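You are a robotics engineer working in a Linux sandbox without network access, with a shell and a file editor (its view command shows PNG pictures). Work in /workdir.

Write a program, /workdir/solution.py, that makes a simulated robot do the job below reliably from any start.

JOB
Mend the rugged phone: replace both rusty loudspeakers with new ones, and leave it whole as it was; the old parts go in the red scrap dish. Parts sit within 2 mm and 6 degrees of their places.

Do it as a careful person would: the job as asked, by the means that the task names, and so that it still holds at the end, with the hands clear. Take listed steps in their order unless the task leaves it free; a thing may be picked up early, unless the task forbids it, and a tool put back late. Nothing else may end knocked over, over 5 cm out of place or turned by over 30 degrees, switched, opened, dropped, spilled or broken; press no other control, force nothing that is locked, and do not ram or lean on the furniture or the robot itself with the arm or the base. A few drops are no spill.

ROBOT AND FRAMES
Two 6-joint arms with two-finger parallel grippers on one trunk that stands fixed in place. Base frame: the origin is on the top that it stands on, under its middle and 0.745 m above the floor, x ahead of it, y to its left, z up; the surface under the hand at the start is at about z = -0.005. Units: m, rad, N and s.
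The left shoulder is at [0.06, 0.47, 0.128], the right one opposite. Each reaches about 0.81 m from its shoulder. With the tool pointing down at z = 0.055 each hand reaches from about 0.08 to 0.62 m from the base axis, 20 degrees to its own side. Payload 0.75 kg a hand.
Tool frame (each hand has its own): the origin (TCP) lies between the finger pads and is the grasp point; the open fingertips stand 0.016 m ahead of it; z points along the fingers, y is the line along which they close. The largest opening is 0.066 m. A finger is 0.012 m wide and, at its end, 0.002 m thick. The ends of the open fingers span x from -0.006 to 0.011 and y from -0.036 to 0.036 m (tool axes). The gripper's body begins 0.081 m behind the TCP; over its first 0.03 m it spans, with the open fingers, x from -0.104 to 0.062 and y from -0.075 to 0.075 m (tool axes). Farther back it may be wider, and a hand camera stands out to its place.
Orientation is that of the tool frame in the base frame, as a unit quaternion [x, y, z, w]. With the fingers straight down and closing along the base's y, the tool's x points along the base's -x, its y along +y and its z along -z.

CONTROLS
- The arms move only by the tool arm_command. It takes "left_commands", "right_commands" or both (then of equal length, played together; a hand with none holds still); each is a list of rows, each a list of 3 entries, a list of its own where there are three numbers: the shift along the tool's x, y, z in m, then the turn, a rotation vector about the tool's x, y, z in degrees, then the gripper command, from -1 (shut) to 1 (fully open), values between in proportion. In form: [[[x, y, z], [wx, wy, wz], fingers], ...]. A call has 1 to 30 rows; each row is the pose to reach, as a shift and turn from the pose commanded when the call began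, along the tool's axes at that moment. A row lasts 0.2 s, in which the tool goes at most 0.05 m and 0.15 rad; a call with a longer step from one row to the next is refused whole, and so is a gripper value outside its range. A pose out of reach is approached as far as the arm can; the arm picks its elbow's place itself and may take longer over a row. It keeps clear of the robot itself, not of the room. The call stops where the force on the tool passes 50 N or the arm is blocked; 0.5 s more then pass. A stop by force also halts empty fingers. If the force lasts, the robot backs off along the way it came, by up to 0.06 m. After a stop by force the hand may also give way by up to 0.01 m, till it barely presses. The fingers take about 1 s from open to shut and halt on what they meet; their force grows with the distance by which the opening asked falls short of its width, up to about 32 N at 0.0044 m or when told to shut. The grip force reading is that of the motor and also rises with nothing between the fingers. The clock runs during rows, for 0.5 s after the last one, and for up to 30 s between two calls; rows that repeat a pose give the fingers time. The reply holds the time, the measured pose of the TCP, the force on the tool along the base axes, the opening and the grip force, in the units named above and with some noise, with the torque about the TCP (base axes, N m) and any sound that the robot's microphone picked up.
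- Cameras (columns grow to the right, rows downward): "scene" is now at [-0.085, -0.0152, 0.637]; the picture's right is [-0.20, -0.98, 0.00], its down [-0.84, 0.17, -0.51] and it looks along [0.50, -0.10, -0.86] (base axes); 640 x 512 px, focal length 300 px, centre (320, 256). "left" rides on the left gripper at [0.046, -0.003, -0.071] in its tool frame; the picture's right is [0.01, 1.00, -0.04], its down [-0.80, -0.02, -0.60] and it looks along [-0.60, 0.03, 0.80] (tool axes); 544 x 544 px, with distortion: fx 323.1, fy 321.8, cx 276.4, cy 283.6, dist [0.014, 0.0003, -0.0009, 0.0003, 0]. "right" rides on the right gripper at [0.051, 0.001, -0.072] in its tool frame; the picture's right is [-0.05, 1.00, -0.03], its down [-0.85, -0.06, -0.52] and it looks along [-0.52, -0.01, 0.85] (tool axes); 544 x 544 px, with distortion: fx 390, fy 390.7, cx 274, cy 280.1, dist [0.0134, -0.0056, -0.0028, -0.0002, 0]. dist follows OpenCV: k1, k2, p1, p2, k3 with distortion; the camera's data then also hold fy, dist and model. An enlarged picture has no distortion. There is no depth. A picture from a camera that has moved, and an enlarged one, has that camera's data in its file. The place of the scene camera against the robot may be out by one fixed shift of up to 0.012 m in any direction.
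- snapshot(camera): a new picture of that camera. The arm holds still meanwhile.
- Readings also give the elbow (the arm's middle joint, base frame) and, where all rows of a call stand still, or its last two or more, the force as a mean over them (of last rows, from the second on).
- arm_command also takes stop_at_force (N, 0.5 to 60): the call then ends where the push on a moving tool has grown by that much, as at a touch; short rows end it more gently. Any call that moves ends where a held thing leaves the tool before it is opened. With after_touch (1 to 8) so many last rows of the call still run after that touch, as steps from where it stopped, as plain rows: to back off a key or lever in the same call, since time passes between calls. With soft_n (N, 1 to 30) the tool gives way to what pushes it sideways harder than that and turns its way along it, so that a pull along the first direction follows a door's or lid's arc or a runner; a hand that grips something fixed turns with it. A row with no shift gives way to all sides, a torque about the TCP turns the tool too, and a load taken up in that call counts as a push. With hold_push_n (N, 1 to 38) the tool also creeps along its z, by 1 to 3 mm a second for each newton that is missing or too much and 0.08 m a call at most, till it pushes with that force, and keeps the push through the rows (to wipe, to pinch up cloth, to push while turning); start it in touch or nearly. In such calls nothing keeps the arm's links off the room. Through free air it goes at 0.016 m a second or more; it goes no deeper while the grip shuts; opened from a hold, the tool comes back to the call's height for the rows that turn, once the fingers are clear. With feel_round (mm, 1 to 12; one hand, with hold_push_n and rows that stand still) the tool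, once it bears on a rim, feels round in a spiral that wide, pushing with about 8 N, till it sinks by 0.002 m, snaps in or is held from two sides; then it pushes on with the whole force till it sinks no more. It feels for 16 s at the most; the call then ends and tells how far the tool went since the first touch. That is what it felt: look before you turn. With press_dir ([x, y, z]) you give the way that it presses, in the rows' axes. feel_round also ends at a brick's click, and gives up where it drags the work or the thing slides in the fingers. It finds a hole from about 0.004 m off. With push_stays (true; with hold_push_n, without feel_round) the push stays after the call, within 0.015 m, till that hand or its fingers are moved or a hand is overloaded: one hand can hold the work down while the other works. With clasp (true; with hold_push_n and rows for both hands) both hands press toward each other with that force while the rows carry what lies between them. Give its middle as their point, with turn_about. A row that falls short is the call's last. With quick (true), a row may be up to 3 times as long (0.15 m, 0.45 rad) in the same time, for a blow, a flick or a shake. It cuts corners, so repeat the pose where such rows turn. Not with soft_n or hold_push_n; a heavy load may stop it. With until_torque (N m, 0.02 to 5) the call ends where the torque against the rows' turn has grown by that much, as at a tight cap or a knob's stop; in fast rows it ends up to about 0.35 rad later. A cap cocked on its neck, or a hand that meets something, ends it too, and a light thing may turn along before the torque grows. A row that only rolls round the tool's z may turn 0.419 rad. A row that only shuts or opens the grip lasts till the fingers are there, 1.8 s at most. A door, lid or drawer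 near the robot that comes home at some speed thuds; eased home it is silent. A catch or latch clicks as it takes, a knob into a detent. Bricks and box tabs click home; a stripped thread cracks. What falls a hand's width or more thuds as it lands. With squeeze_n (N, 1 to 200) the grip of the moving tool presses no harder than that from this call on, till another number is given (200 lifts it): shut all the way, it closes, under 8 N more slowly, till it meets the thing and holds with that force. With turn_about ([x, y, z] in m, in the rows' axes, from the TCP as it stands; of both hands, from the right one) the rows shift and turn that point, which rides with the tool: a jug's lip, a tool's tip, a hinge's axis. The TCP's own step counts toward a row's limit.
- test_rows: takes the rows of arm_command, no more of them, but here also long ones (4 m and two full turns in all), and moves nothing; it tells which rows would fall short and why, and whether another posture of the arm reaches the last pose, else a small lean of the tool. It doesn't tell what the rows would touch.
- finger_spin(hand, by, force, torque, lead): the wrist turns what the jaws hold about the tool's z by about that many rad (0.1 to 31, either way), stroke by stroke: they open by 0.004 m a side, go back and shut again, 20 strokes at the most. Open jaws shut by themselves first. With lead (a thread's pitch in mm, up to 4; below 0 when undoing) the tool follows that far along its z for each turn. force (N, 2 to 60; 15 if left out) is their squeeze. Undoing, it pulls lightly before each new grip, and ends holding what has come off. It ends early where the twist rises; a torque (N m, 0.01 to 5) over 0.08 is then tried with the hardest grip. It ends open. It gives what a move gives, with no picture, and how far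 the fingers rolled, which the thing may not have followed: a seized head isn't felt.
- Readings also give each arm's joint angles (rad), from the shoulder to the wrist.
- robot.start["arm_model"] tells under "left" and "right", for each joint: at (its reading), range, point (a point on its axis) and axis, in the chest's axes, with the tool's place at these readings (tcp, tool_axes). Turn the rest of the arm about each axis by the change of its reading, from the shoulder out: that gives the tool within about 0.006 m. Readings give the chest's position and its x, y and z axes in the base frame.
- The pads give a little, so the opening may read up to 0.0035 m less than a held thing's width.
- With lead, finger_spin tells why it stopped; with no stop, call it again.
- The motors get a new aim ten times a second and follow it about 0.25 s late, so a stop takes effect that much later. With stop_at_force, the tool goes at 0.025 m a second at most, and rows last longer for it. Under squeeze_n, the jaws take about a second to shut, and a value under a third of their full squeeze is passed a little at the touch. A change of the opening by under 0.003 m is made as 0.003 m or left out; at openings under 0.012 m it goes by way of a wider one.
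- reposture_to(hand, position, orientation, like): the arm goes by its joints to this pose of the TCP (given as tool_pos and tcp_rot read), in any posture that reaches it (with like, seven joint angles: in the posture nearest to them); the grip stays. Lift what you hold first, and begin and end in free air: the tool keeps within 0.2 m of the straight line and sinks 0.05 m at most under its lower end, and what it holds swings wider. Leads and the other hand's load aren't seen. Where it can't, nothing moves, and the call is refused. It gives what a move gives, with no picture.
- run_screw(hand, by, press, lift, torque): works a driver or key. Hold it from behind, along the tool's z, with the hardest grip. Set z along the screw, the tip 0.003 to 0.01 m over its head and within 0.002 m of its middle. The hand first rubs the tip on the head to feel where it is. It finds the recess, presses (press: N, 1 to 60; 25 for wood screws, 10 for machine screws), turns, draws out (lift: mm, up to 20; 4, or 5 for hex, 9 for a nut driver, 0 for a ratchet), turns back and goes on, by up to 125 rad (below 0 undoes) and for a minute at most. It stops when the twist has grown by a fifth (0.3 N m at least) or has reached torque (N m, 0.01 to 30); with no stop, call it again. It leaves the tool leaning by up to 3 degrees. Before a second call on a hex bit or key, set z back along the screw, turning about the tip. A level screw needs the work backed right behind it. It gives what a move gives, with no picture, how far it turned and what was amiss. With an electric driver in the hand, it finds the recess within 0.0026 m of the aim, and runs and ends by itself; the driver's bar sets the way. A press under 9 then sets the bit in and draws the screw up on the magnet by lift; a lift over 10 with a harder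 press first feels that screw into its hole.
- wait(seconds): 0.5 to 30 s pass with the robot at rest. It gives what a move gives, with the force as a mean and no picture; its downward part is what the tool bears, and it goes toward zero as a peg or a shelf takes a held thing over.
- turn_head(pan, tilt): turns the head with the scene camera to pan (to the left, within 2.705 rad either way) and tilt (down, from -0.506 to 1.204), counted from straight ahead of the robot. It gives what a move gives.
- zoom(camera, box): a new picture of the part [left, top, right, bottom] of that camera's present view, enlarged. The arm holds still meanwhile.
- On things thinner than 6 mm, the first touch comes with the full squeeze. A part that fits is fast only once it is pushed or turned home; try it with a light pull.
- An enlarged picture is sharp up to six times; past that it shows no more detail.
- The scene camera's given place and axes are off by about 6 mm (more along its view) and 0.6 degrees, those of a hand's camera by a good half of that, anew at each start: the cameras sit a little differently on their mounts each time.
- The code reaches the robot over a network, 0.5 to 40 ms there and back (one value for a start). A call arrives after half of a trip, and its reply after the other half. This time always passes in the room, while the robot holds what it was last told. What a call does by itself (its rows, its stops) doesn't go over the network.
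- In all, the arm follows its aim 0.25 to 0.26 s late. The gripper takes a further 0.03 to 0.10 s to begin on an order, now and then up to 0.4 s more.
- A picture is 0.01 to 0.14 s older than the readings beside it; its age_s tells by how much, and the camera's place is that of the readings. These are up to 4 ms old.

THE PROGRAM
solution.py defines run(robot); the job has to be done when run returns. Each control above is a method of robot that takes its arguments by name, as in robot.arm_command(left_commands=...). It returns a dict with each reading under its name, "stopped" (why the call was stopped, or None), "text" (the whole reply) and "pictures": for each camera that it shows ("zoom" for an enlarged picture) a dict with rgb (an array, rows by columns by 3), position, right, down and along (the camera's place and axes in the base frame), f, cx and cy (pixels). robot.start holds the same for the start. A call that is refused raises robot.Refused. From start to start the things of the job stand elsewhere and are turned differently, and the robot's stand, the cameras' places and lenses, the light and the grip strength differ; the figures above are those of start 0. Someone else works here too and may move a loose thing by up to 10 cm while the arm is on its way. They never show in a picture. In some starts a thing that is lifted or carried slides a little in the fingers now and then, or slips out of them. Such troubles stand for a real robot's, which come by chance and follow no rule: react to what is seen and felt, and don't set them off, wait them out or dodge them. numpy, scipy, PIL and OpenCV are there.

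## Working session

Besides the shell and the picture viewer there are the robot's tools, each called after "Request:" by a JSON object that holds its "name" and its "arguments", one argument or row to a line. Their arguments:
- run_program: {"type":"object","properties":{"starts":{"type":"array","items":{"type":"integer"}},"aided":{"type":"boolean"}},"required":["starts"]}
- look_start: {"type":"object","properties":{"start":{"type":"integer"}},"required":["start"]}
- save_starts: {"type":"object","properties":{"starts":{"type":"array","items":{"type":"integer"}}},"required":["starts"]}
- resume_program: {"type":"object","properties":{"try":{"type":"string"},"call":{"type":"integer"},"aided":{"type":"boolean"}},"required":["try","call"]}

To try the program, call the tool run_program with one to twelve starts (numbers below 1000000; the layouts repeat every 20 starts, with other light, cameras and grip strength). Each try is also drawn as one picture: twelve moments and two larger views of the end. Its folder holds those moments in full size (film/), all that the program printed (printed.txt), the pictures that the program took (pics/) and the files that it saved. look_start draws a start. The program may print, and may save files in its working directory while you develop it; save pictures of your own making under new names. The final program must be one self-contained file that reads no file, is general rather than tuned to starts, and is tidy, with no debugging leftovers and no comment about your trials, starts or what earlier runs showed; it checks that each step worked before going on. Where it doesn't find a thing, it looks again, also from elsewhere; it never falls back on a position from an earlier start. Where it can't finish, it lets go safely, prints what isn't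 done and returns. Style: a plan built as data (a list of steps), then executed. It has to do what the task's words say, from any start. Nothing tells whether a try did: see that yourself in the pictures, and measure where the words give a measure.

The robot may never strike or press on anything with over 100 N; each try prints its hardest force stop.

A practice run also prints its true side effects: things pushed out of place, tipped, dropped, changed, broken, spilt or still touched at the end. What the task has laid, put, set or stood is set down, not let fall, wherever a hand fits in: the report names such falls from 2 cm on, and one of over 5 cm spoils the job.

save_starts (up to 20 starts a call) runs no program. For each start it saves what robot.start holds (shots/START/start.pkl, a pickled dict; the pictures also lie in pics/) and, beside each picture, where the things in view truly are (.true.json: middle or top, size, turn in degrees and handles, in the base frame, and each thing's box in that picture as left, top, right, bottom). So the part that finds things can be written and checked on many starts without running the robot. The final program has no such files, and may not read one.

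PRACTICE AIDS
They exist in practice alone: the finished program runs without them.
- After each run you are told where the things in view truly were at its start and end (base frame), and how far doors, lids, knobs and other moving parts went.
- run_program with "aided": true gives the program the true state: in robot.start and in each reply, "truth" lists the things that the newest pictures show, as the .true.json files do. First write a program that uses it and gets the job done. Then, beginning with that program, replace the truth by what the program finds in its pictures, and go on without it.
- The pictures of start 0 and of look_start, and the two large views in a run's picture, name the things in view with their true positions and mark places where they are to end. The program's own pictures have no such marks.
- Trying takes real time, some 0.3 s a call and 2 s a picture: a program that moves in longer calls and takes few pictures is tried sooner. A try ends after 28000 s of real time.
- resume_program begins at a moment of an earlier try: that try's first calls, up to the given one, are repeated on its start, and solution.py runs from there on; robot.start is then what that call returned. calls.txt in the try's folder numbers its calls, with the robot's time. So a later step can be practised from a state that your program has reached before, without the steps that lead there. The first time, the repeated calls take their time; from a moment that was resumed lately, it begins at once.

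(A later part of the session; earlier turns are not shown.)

View /workdir/runs/055_start328/film.png

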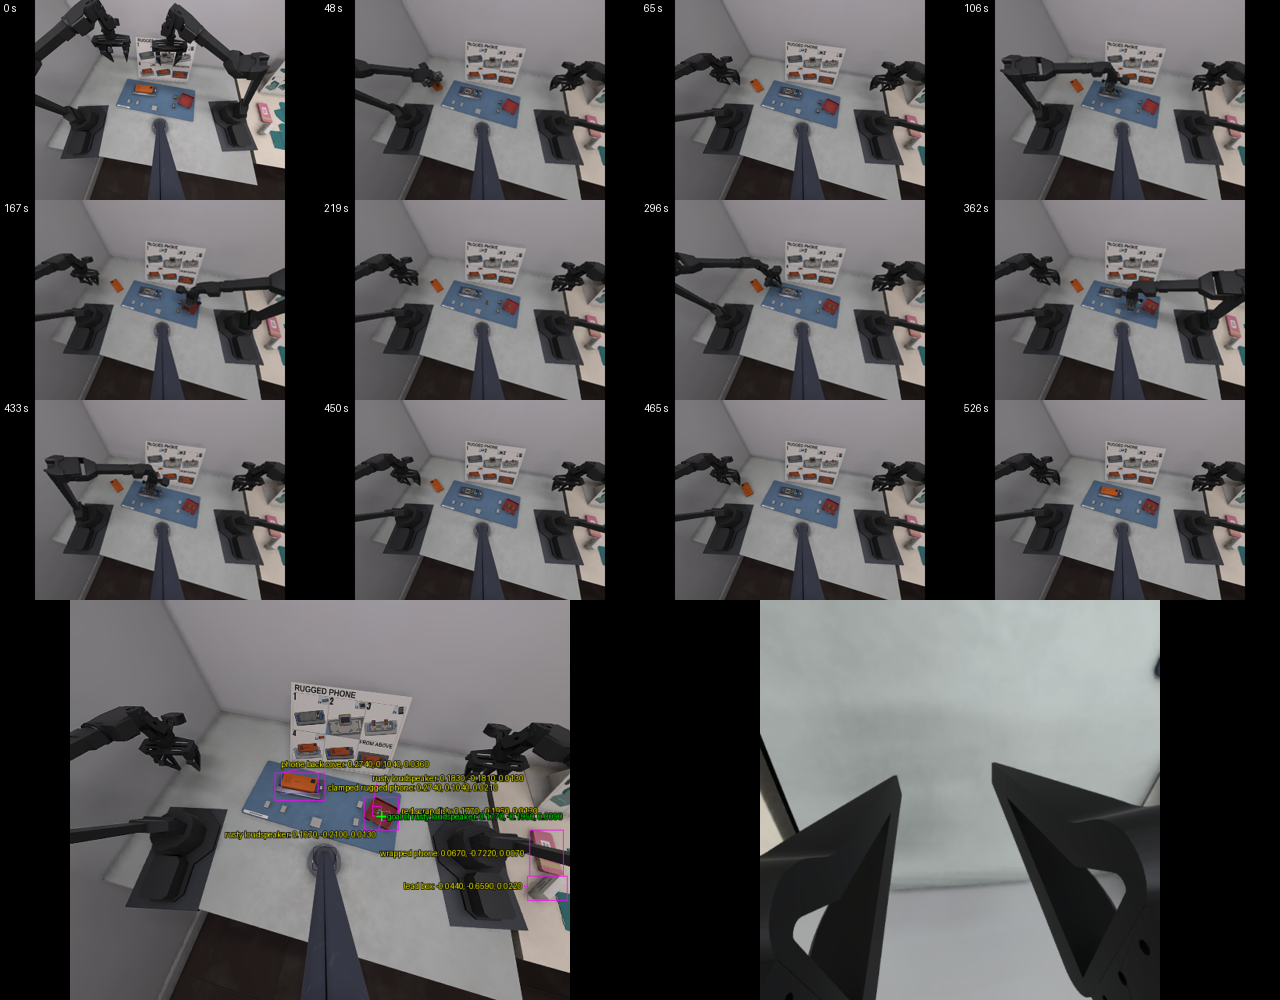

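View /workdir/tmp/m1.png

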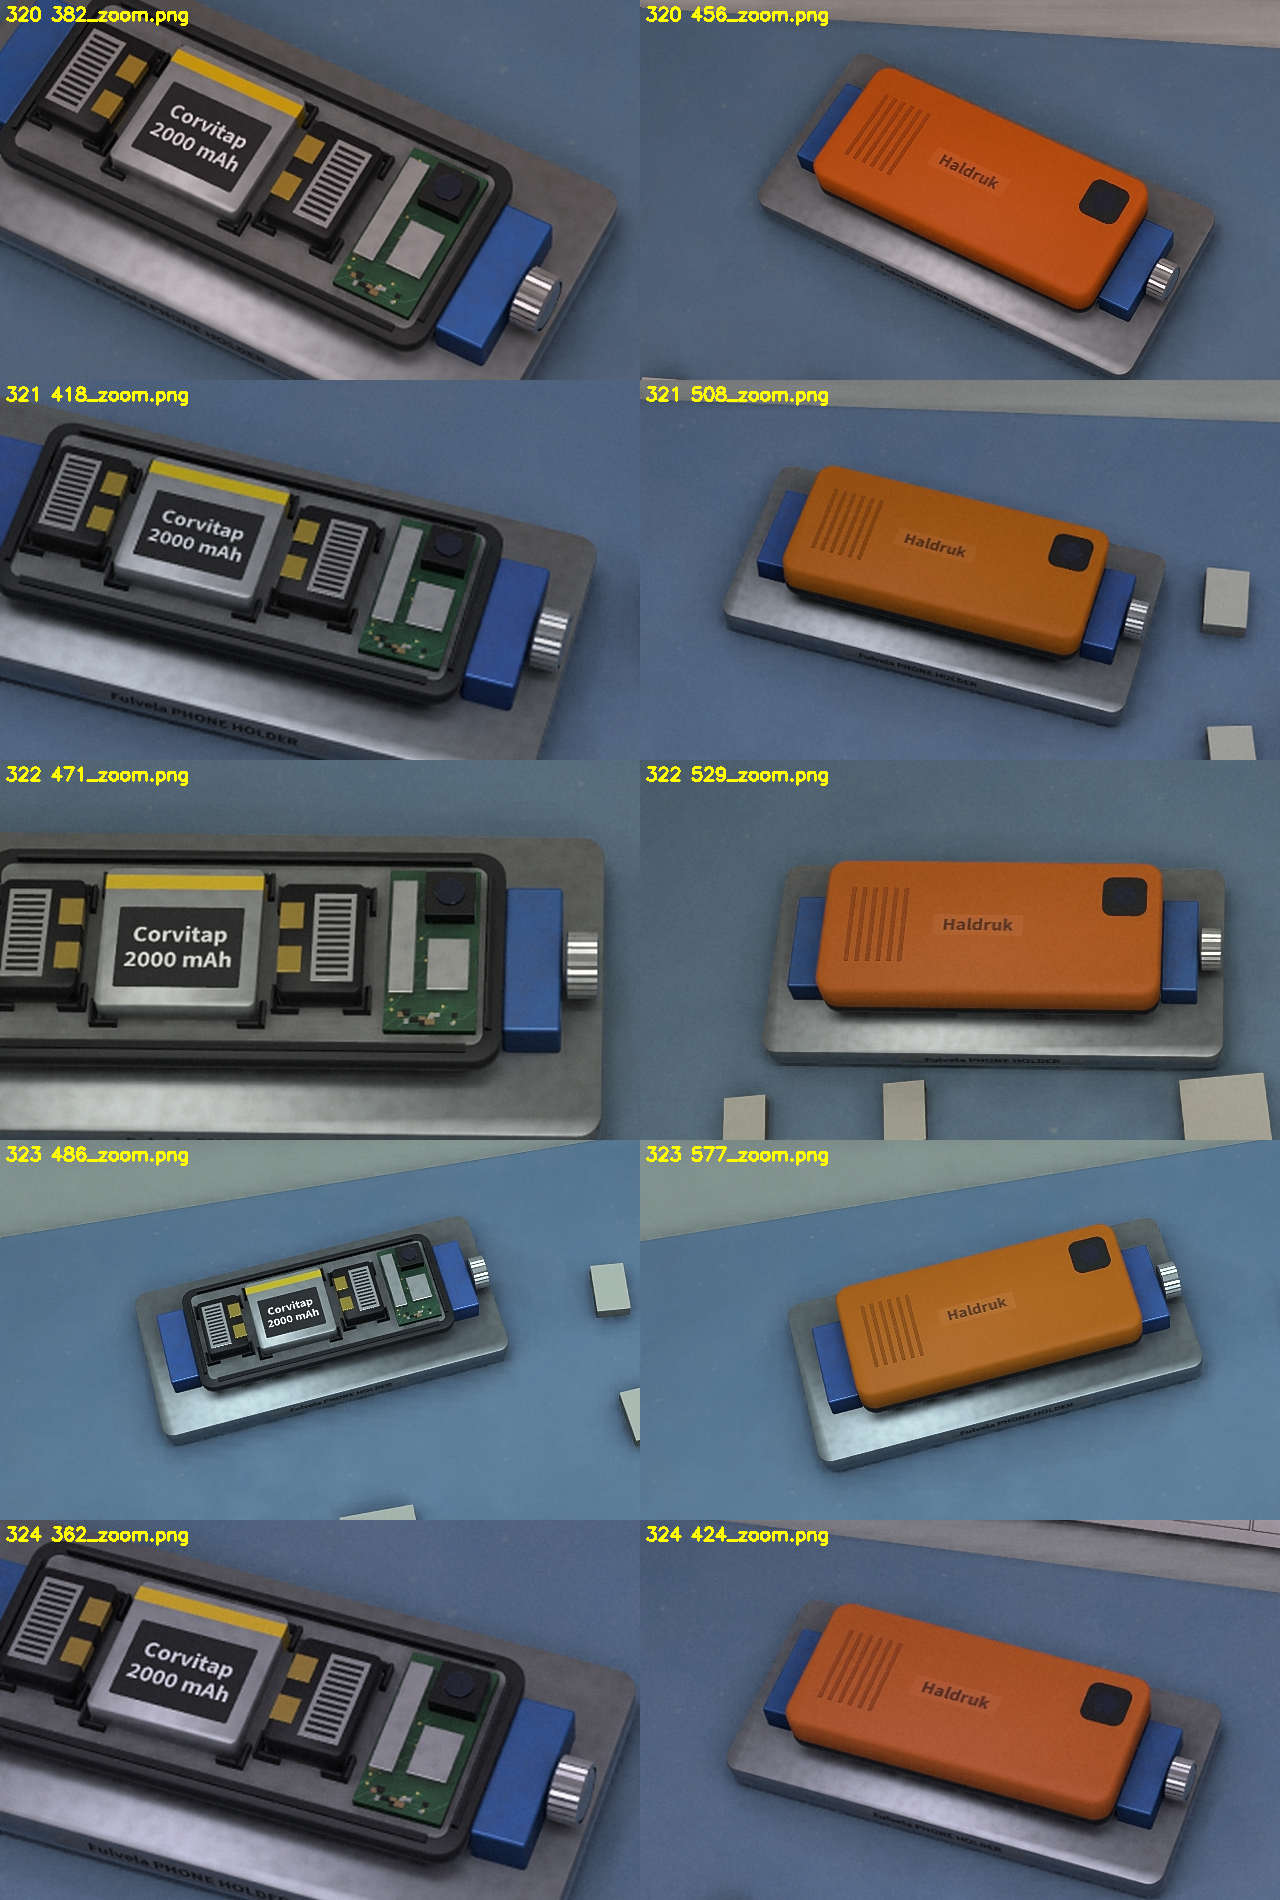

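View /workdir/tmp/m2.png

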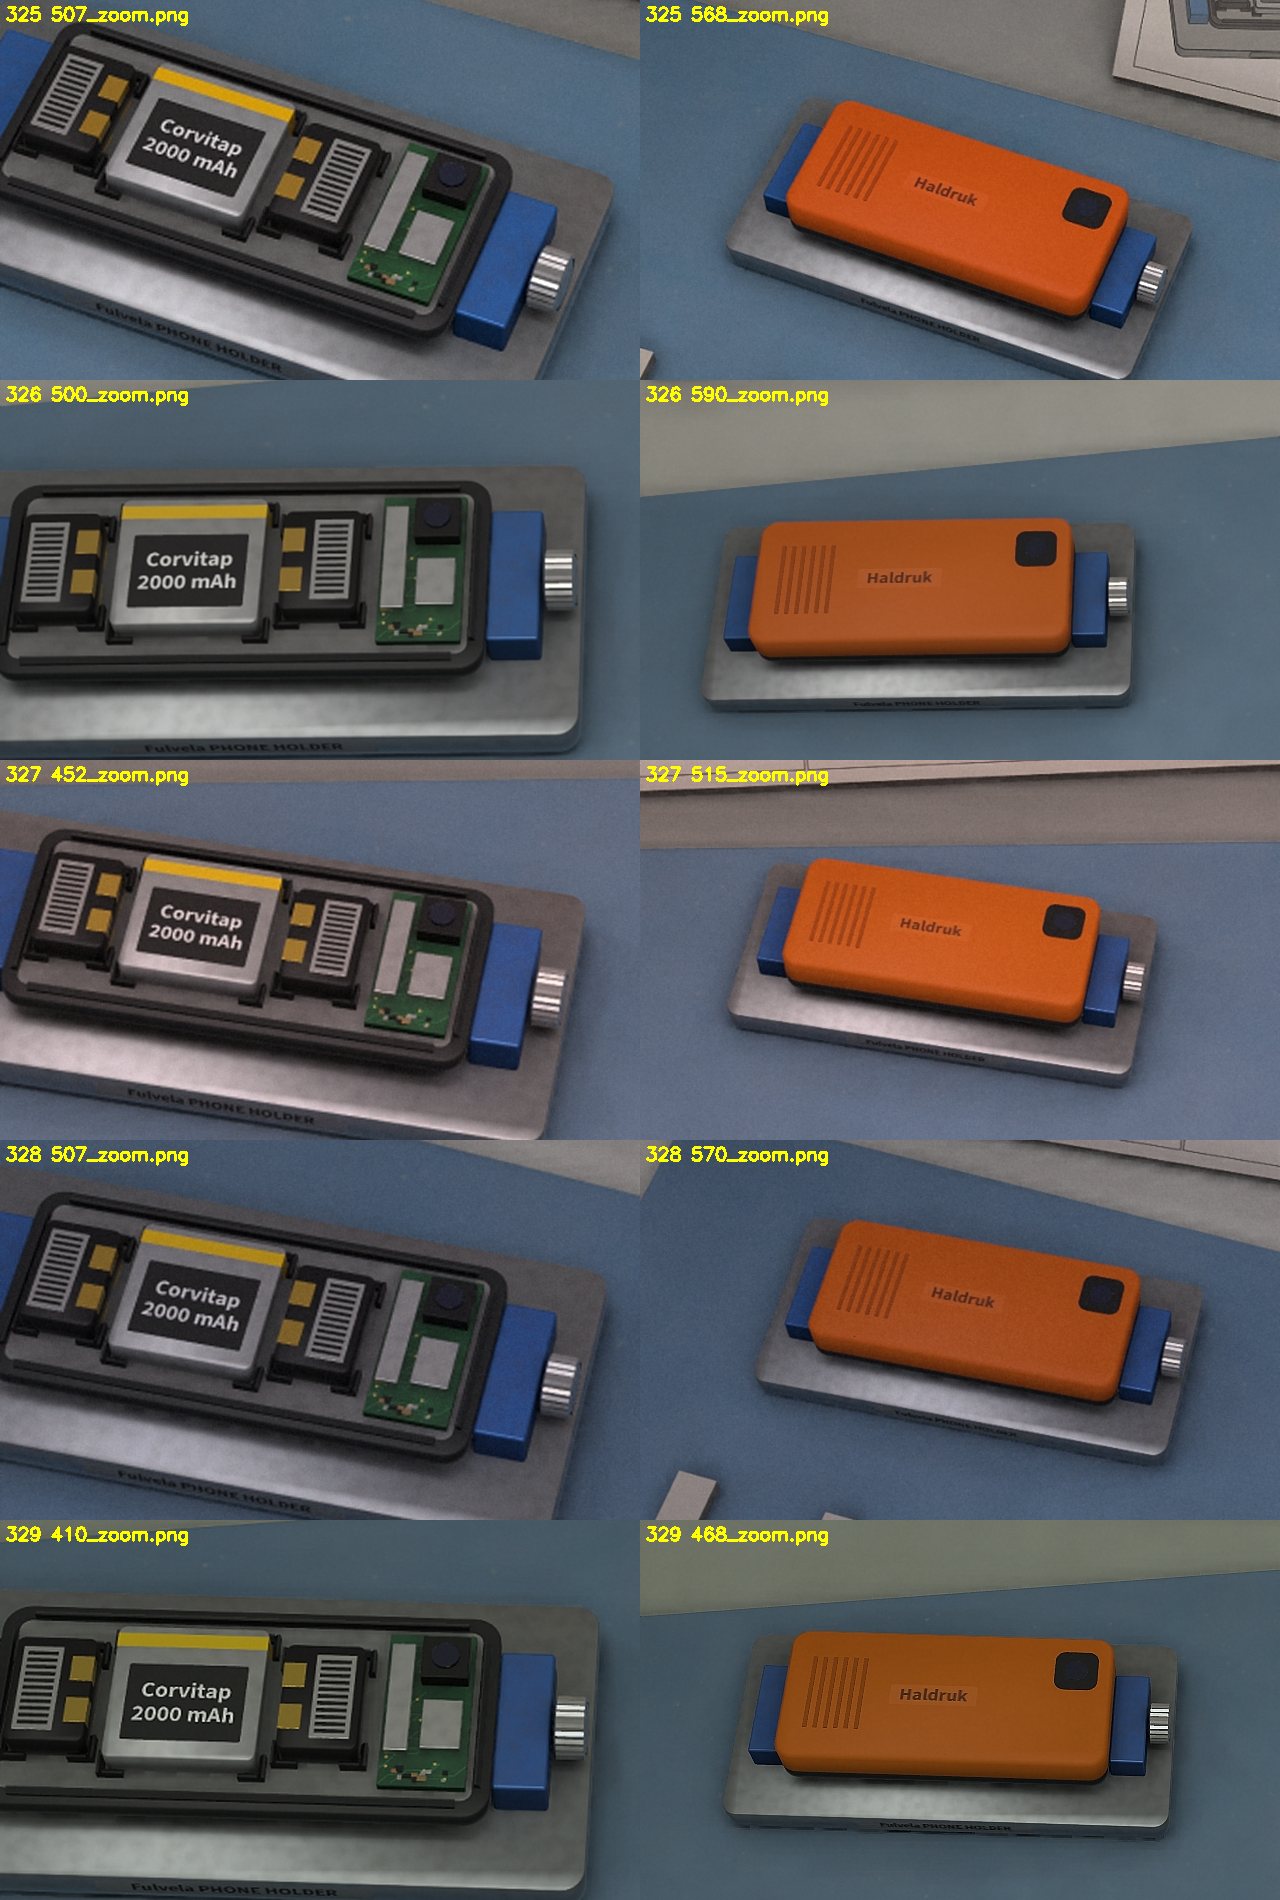

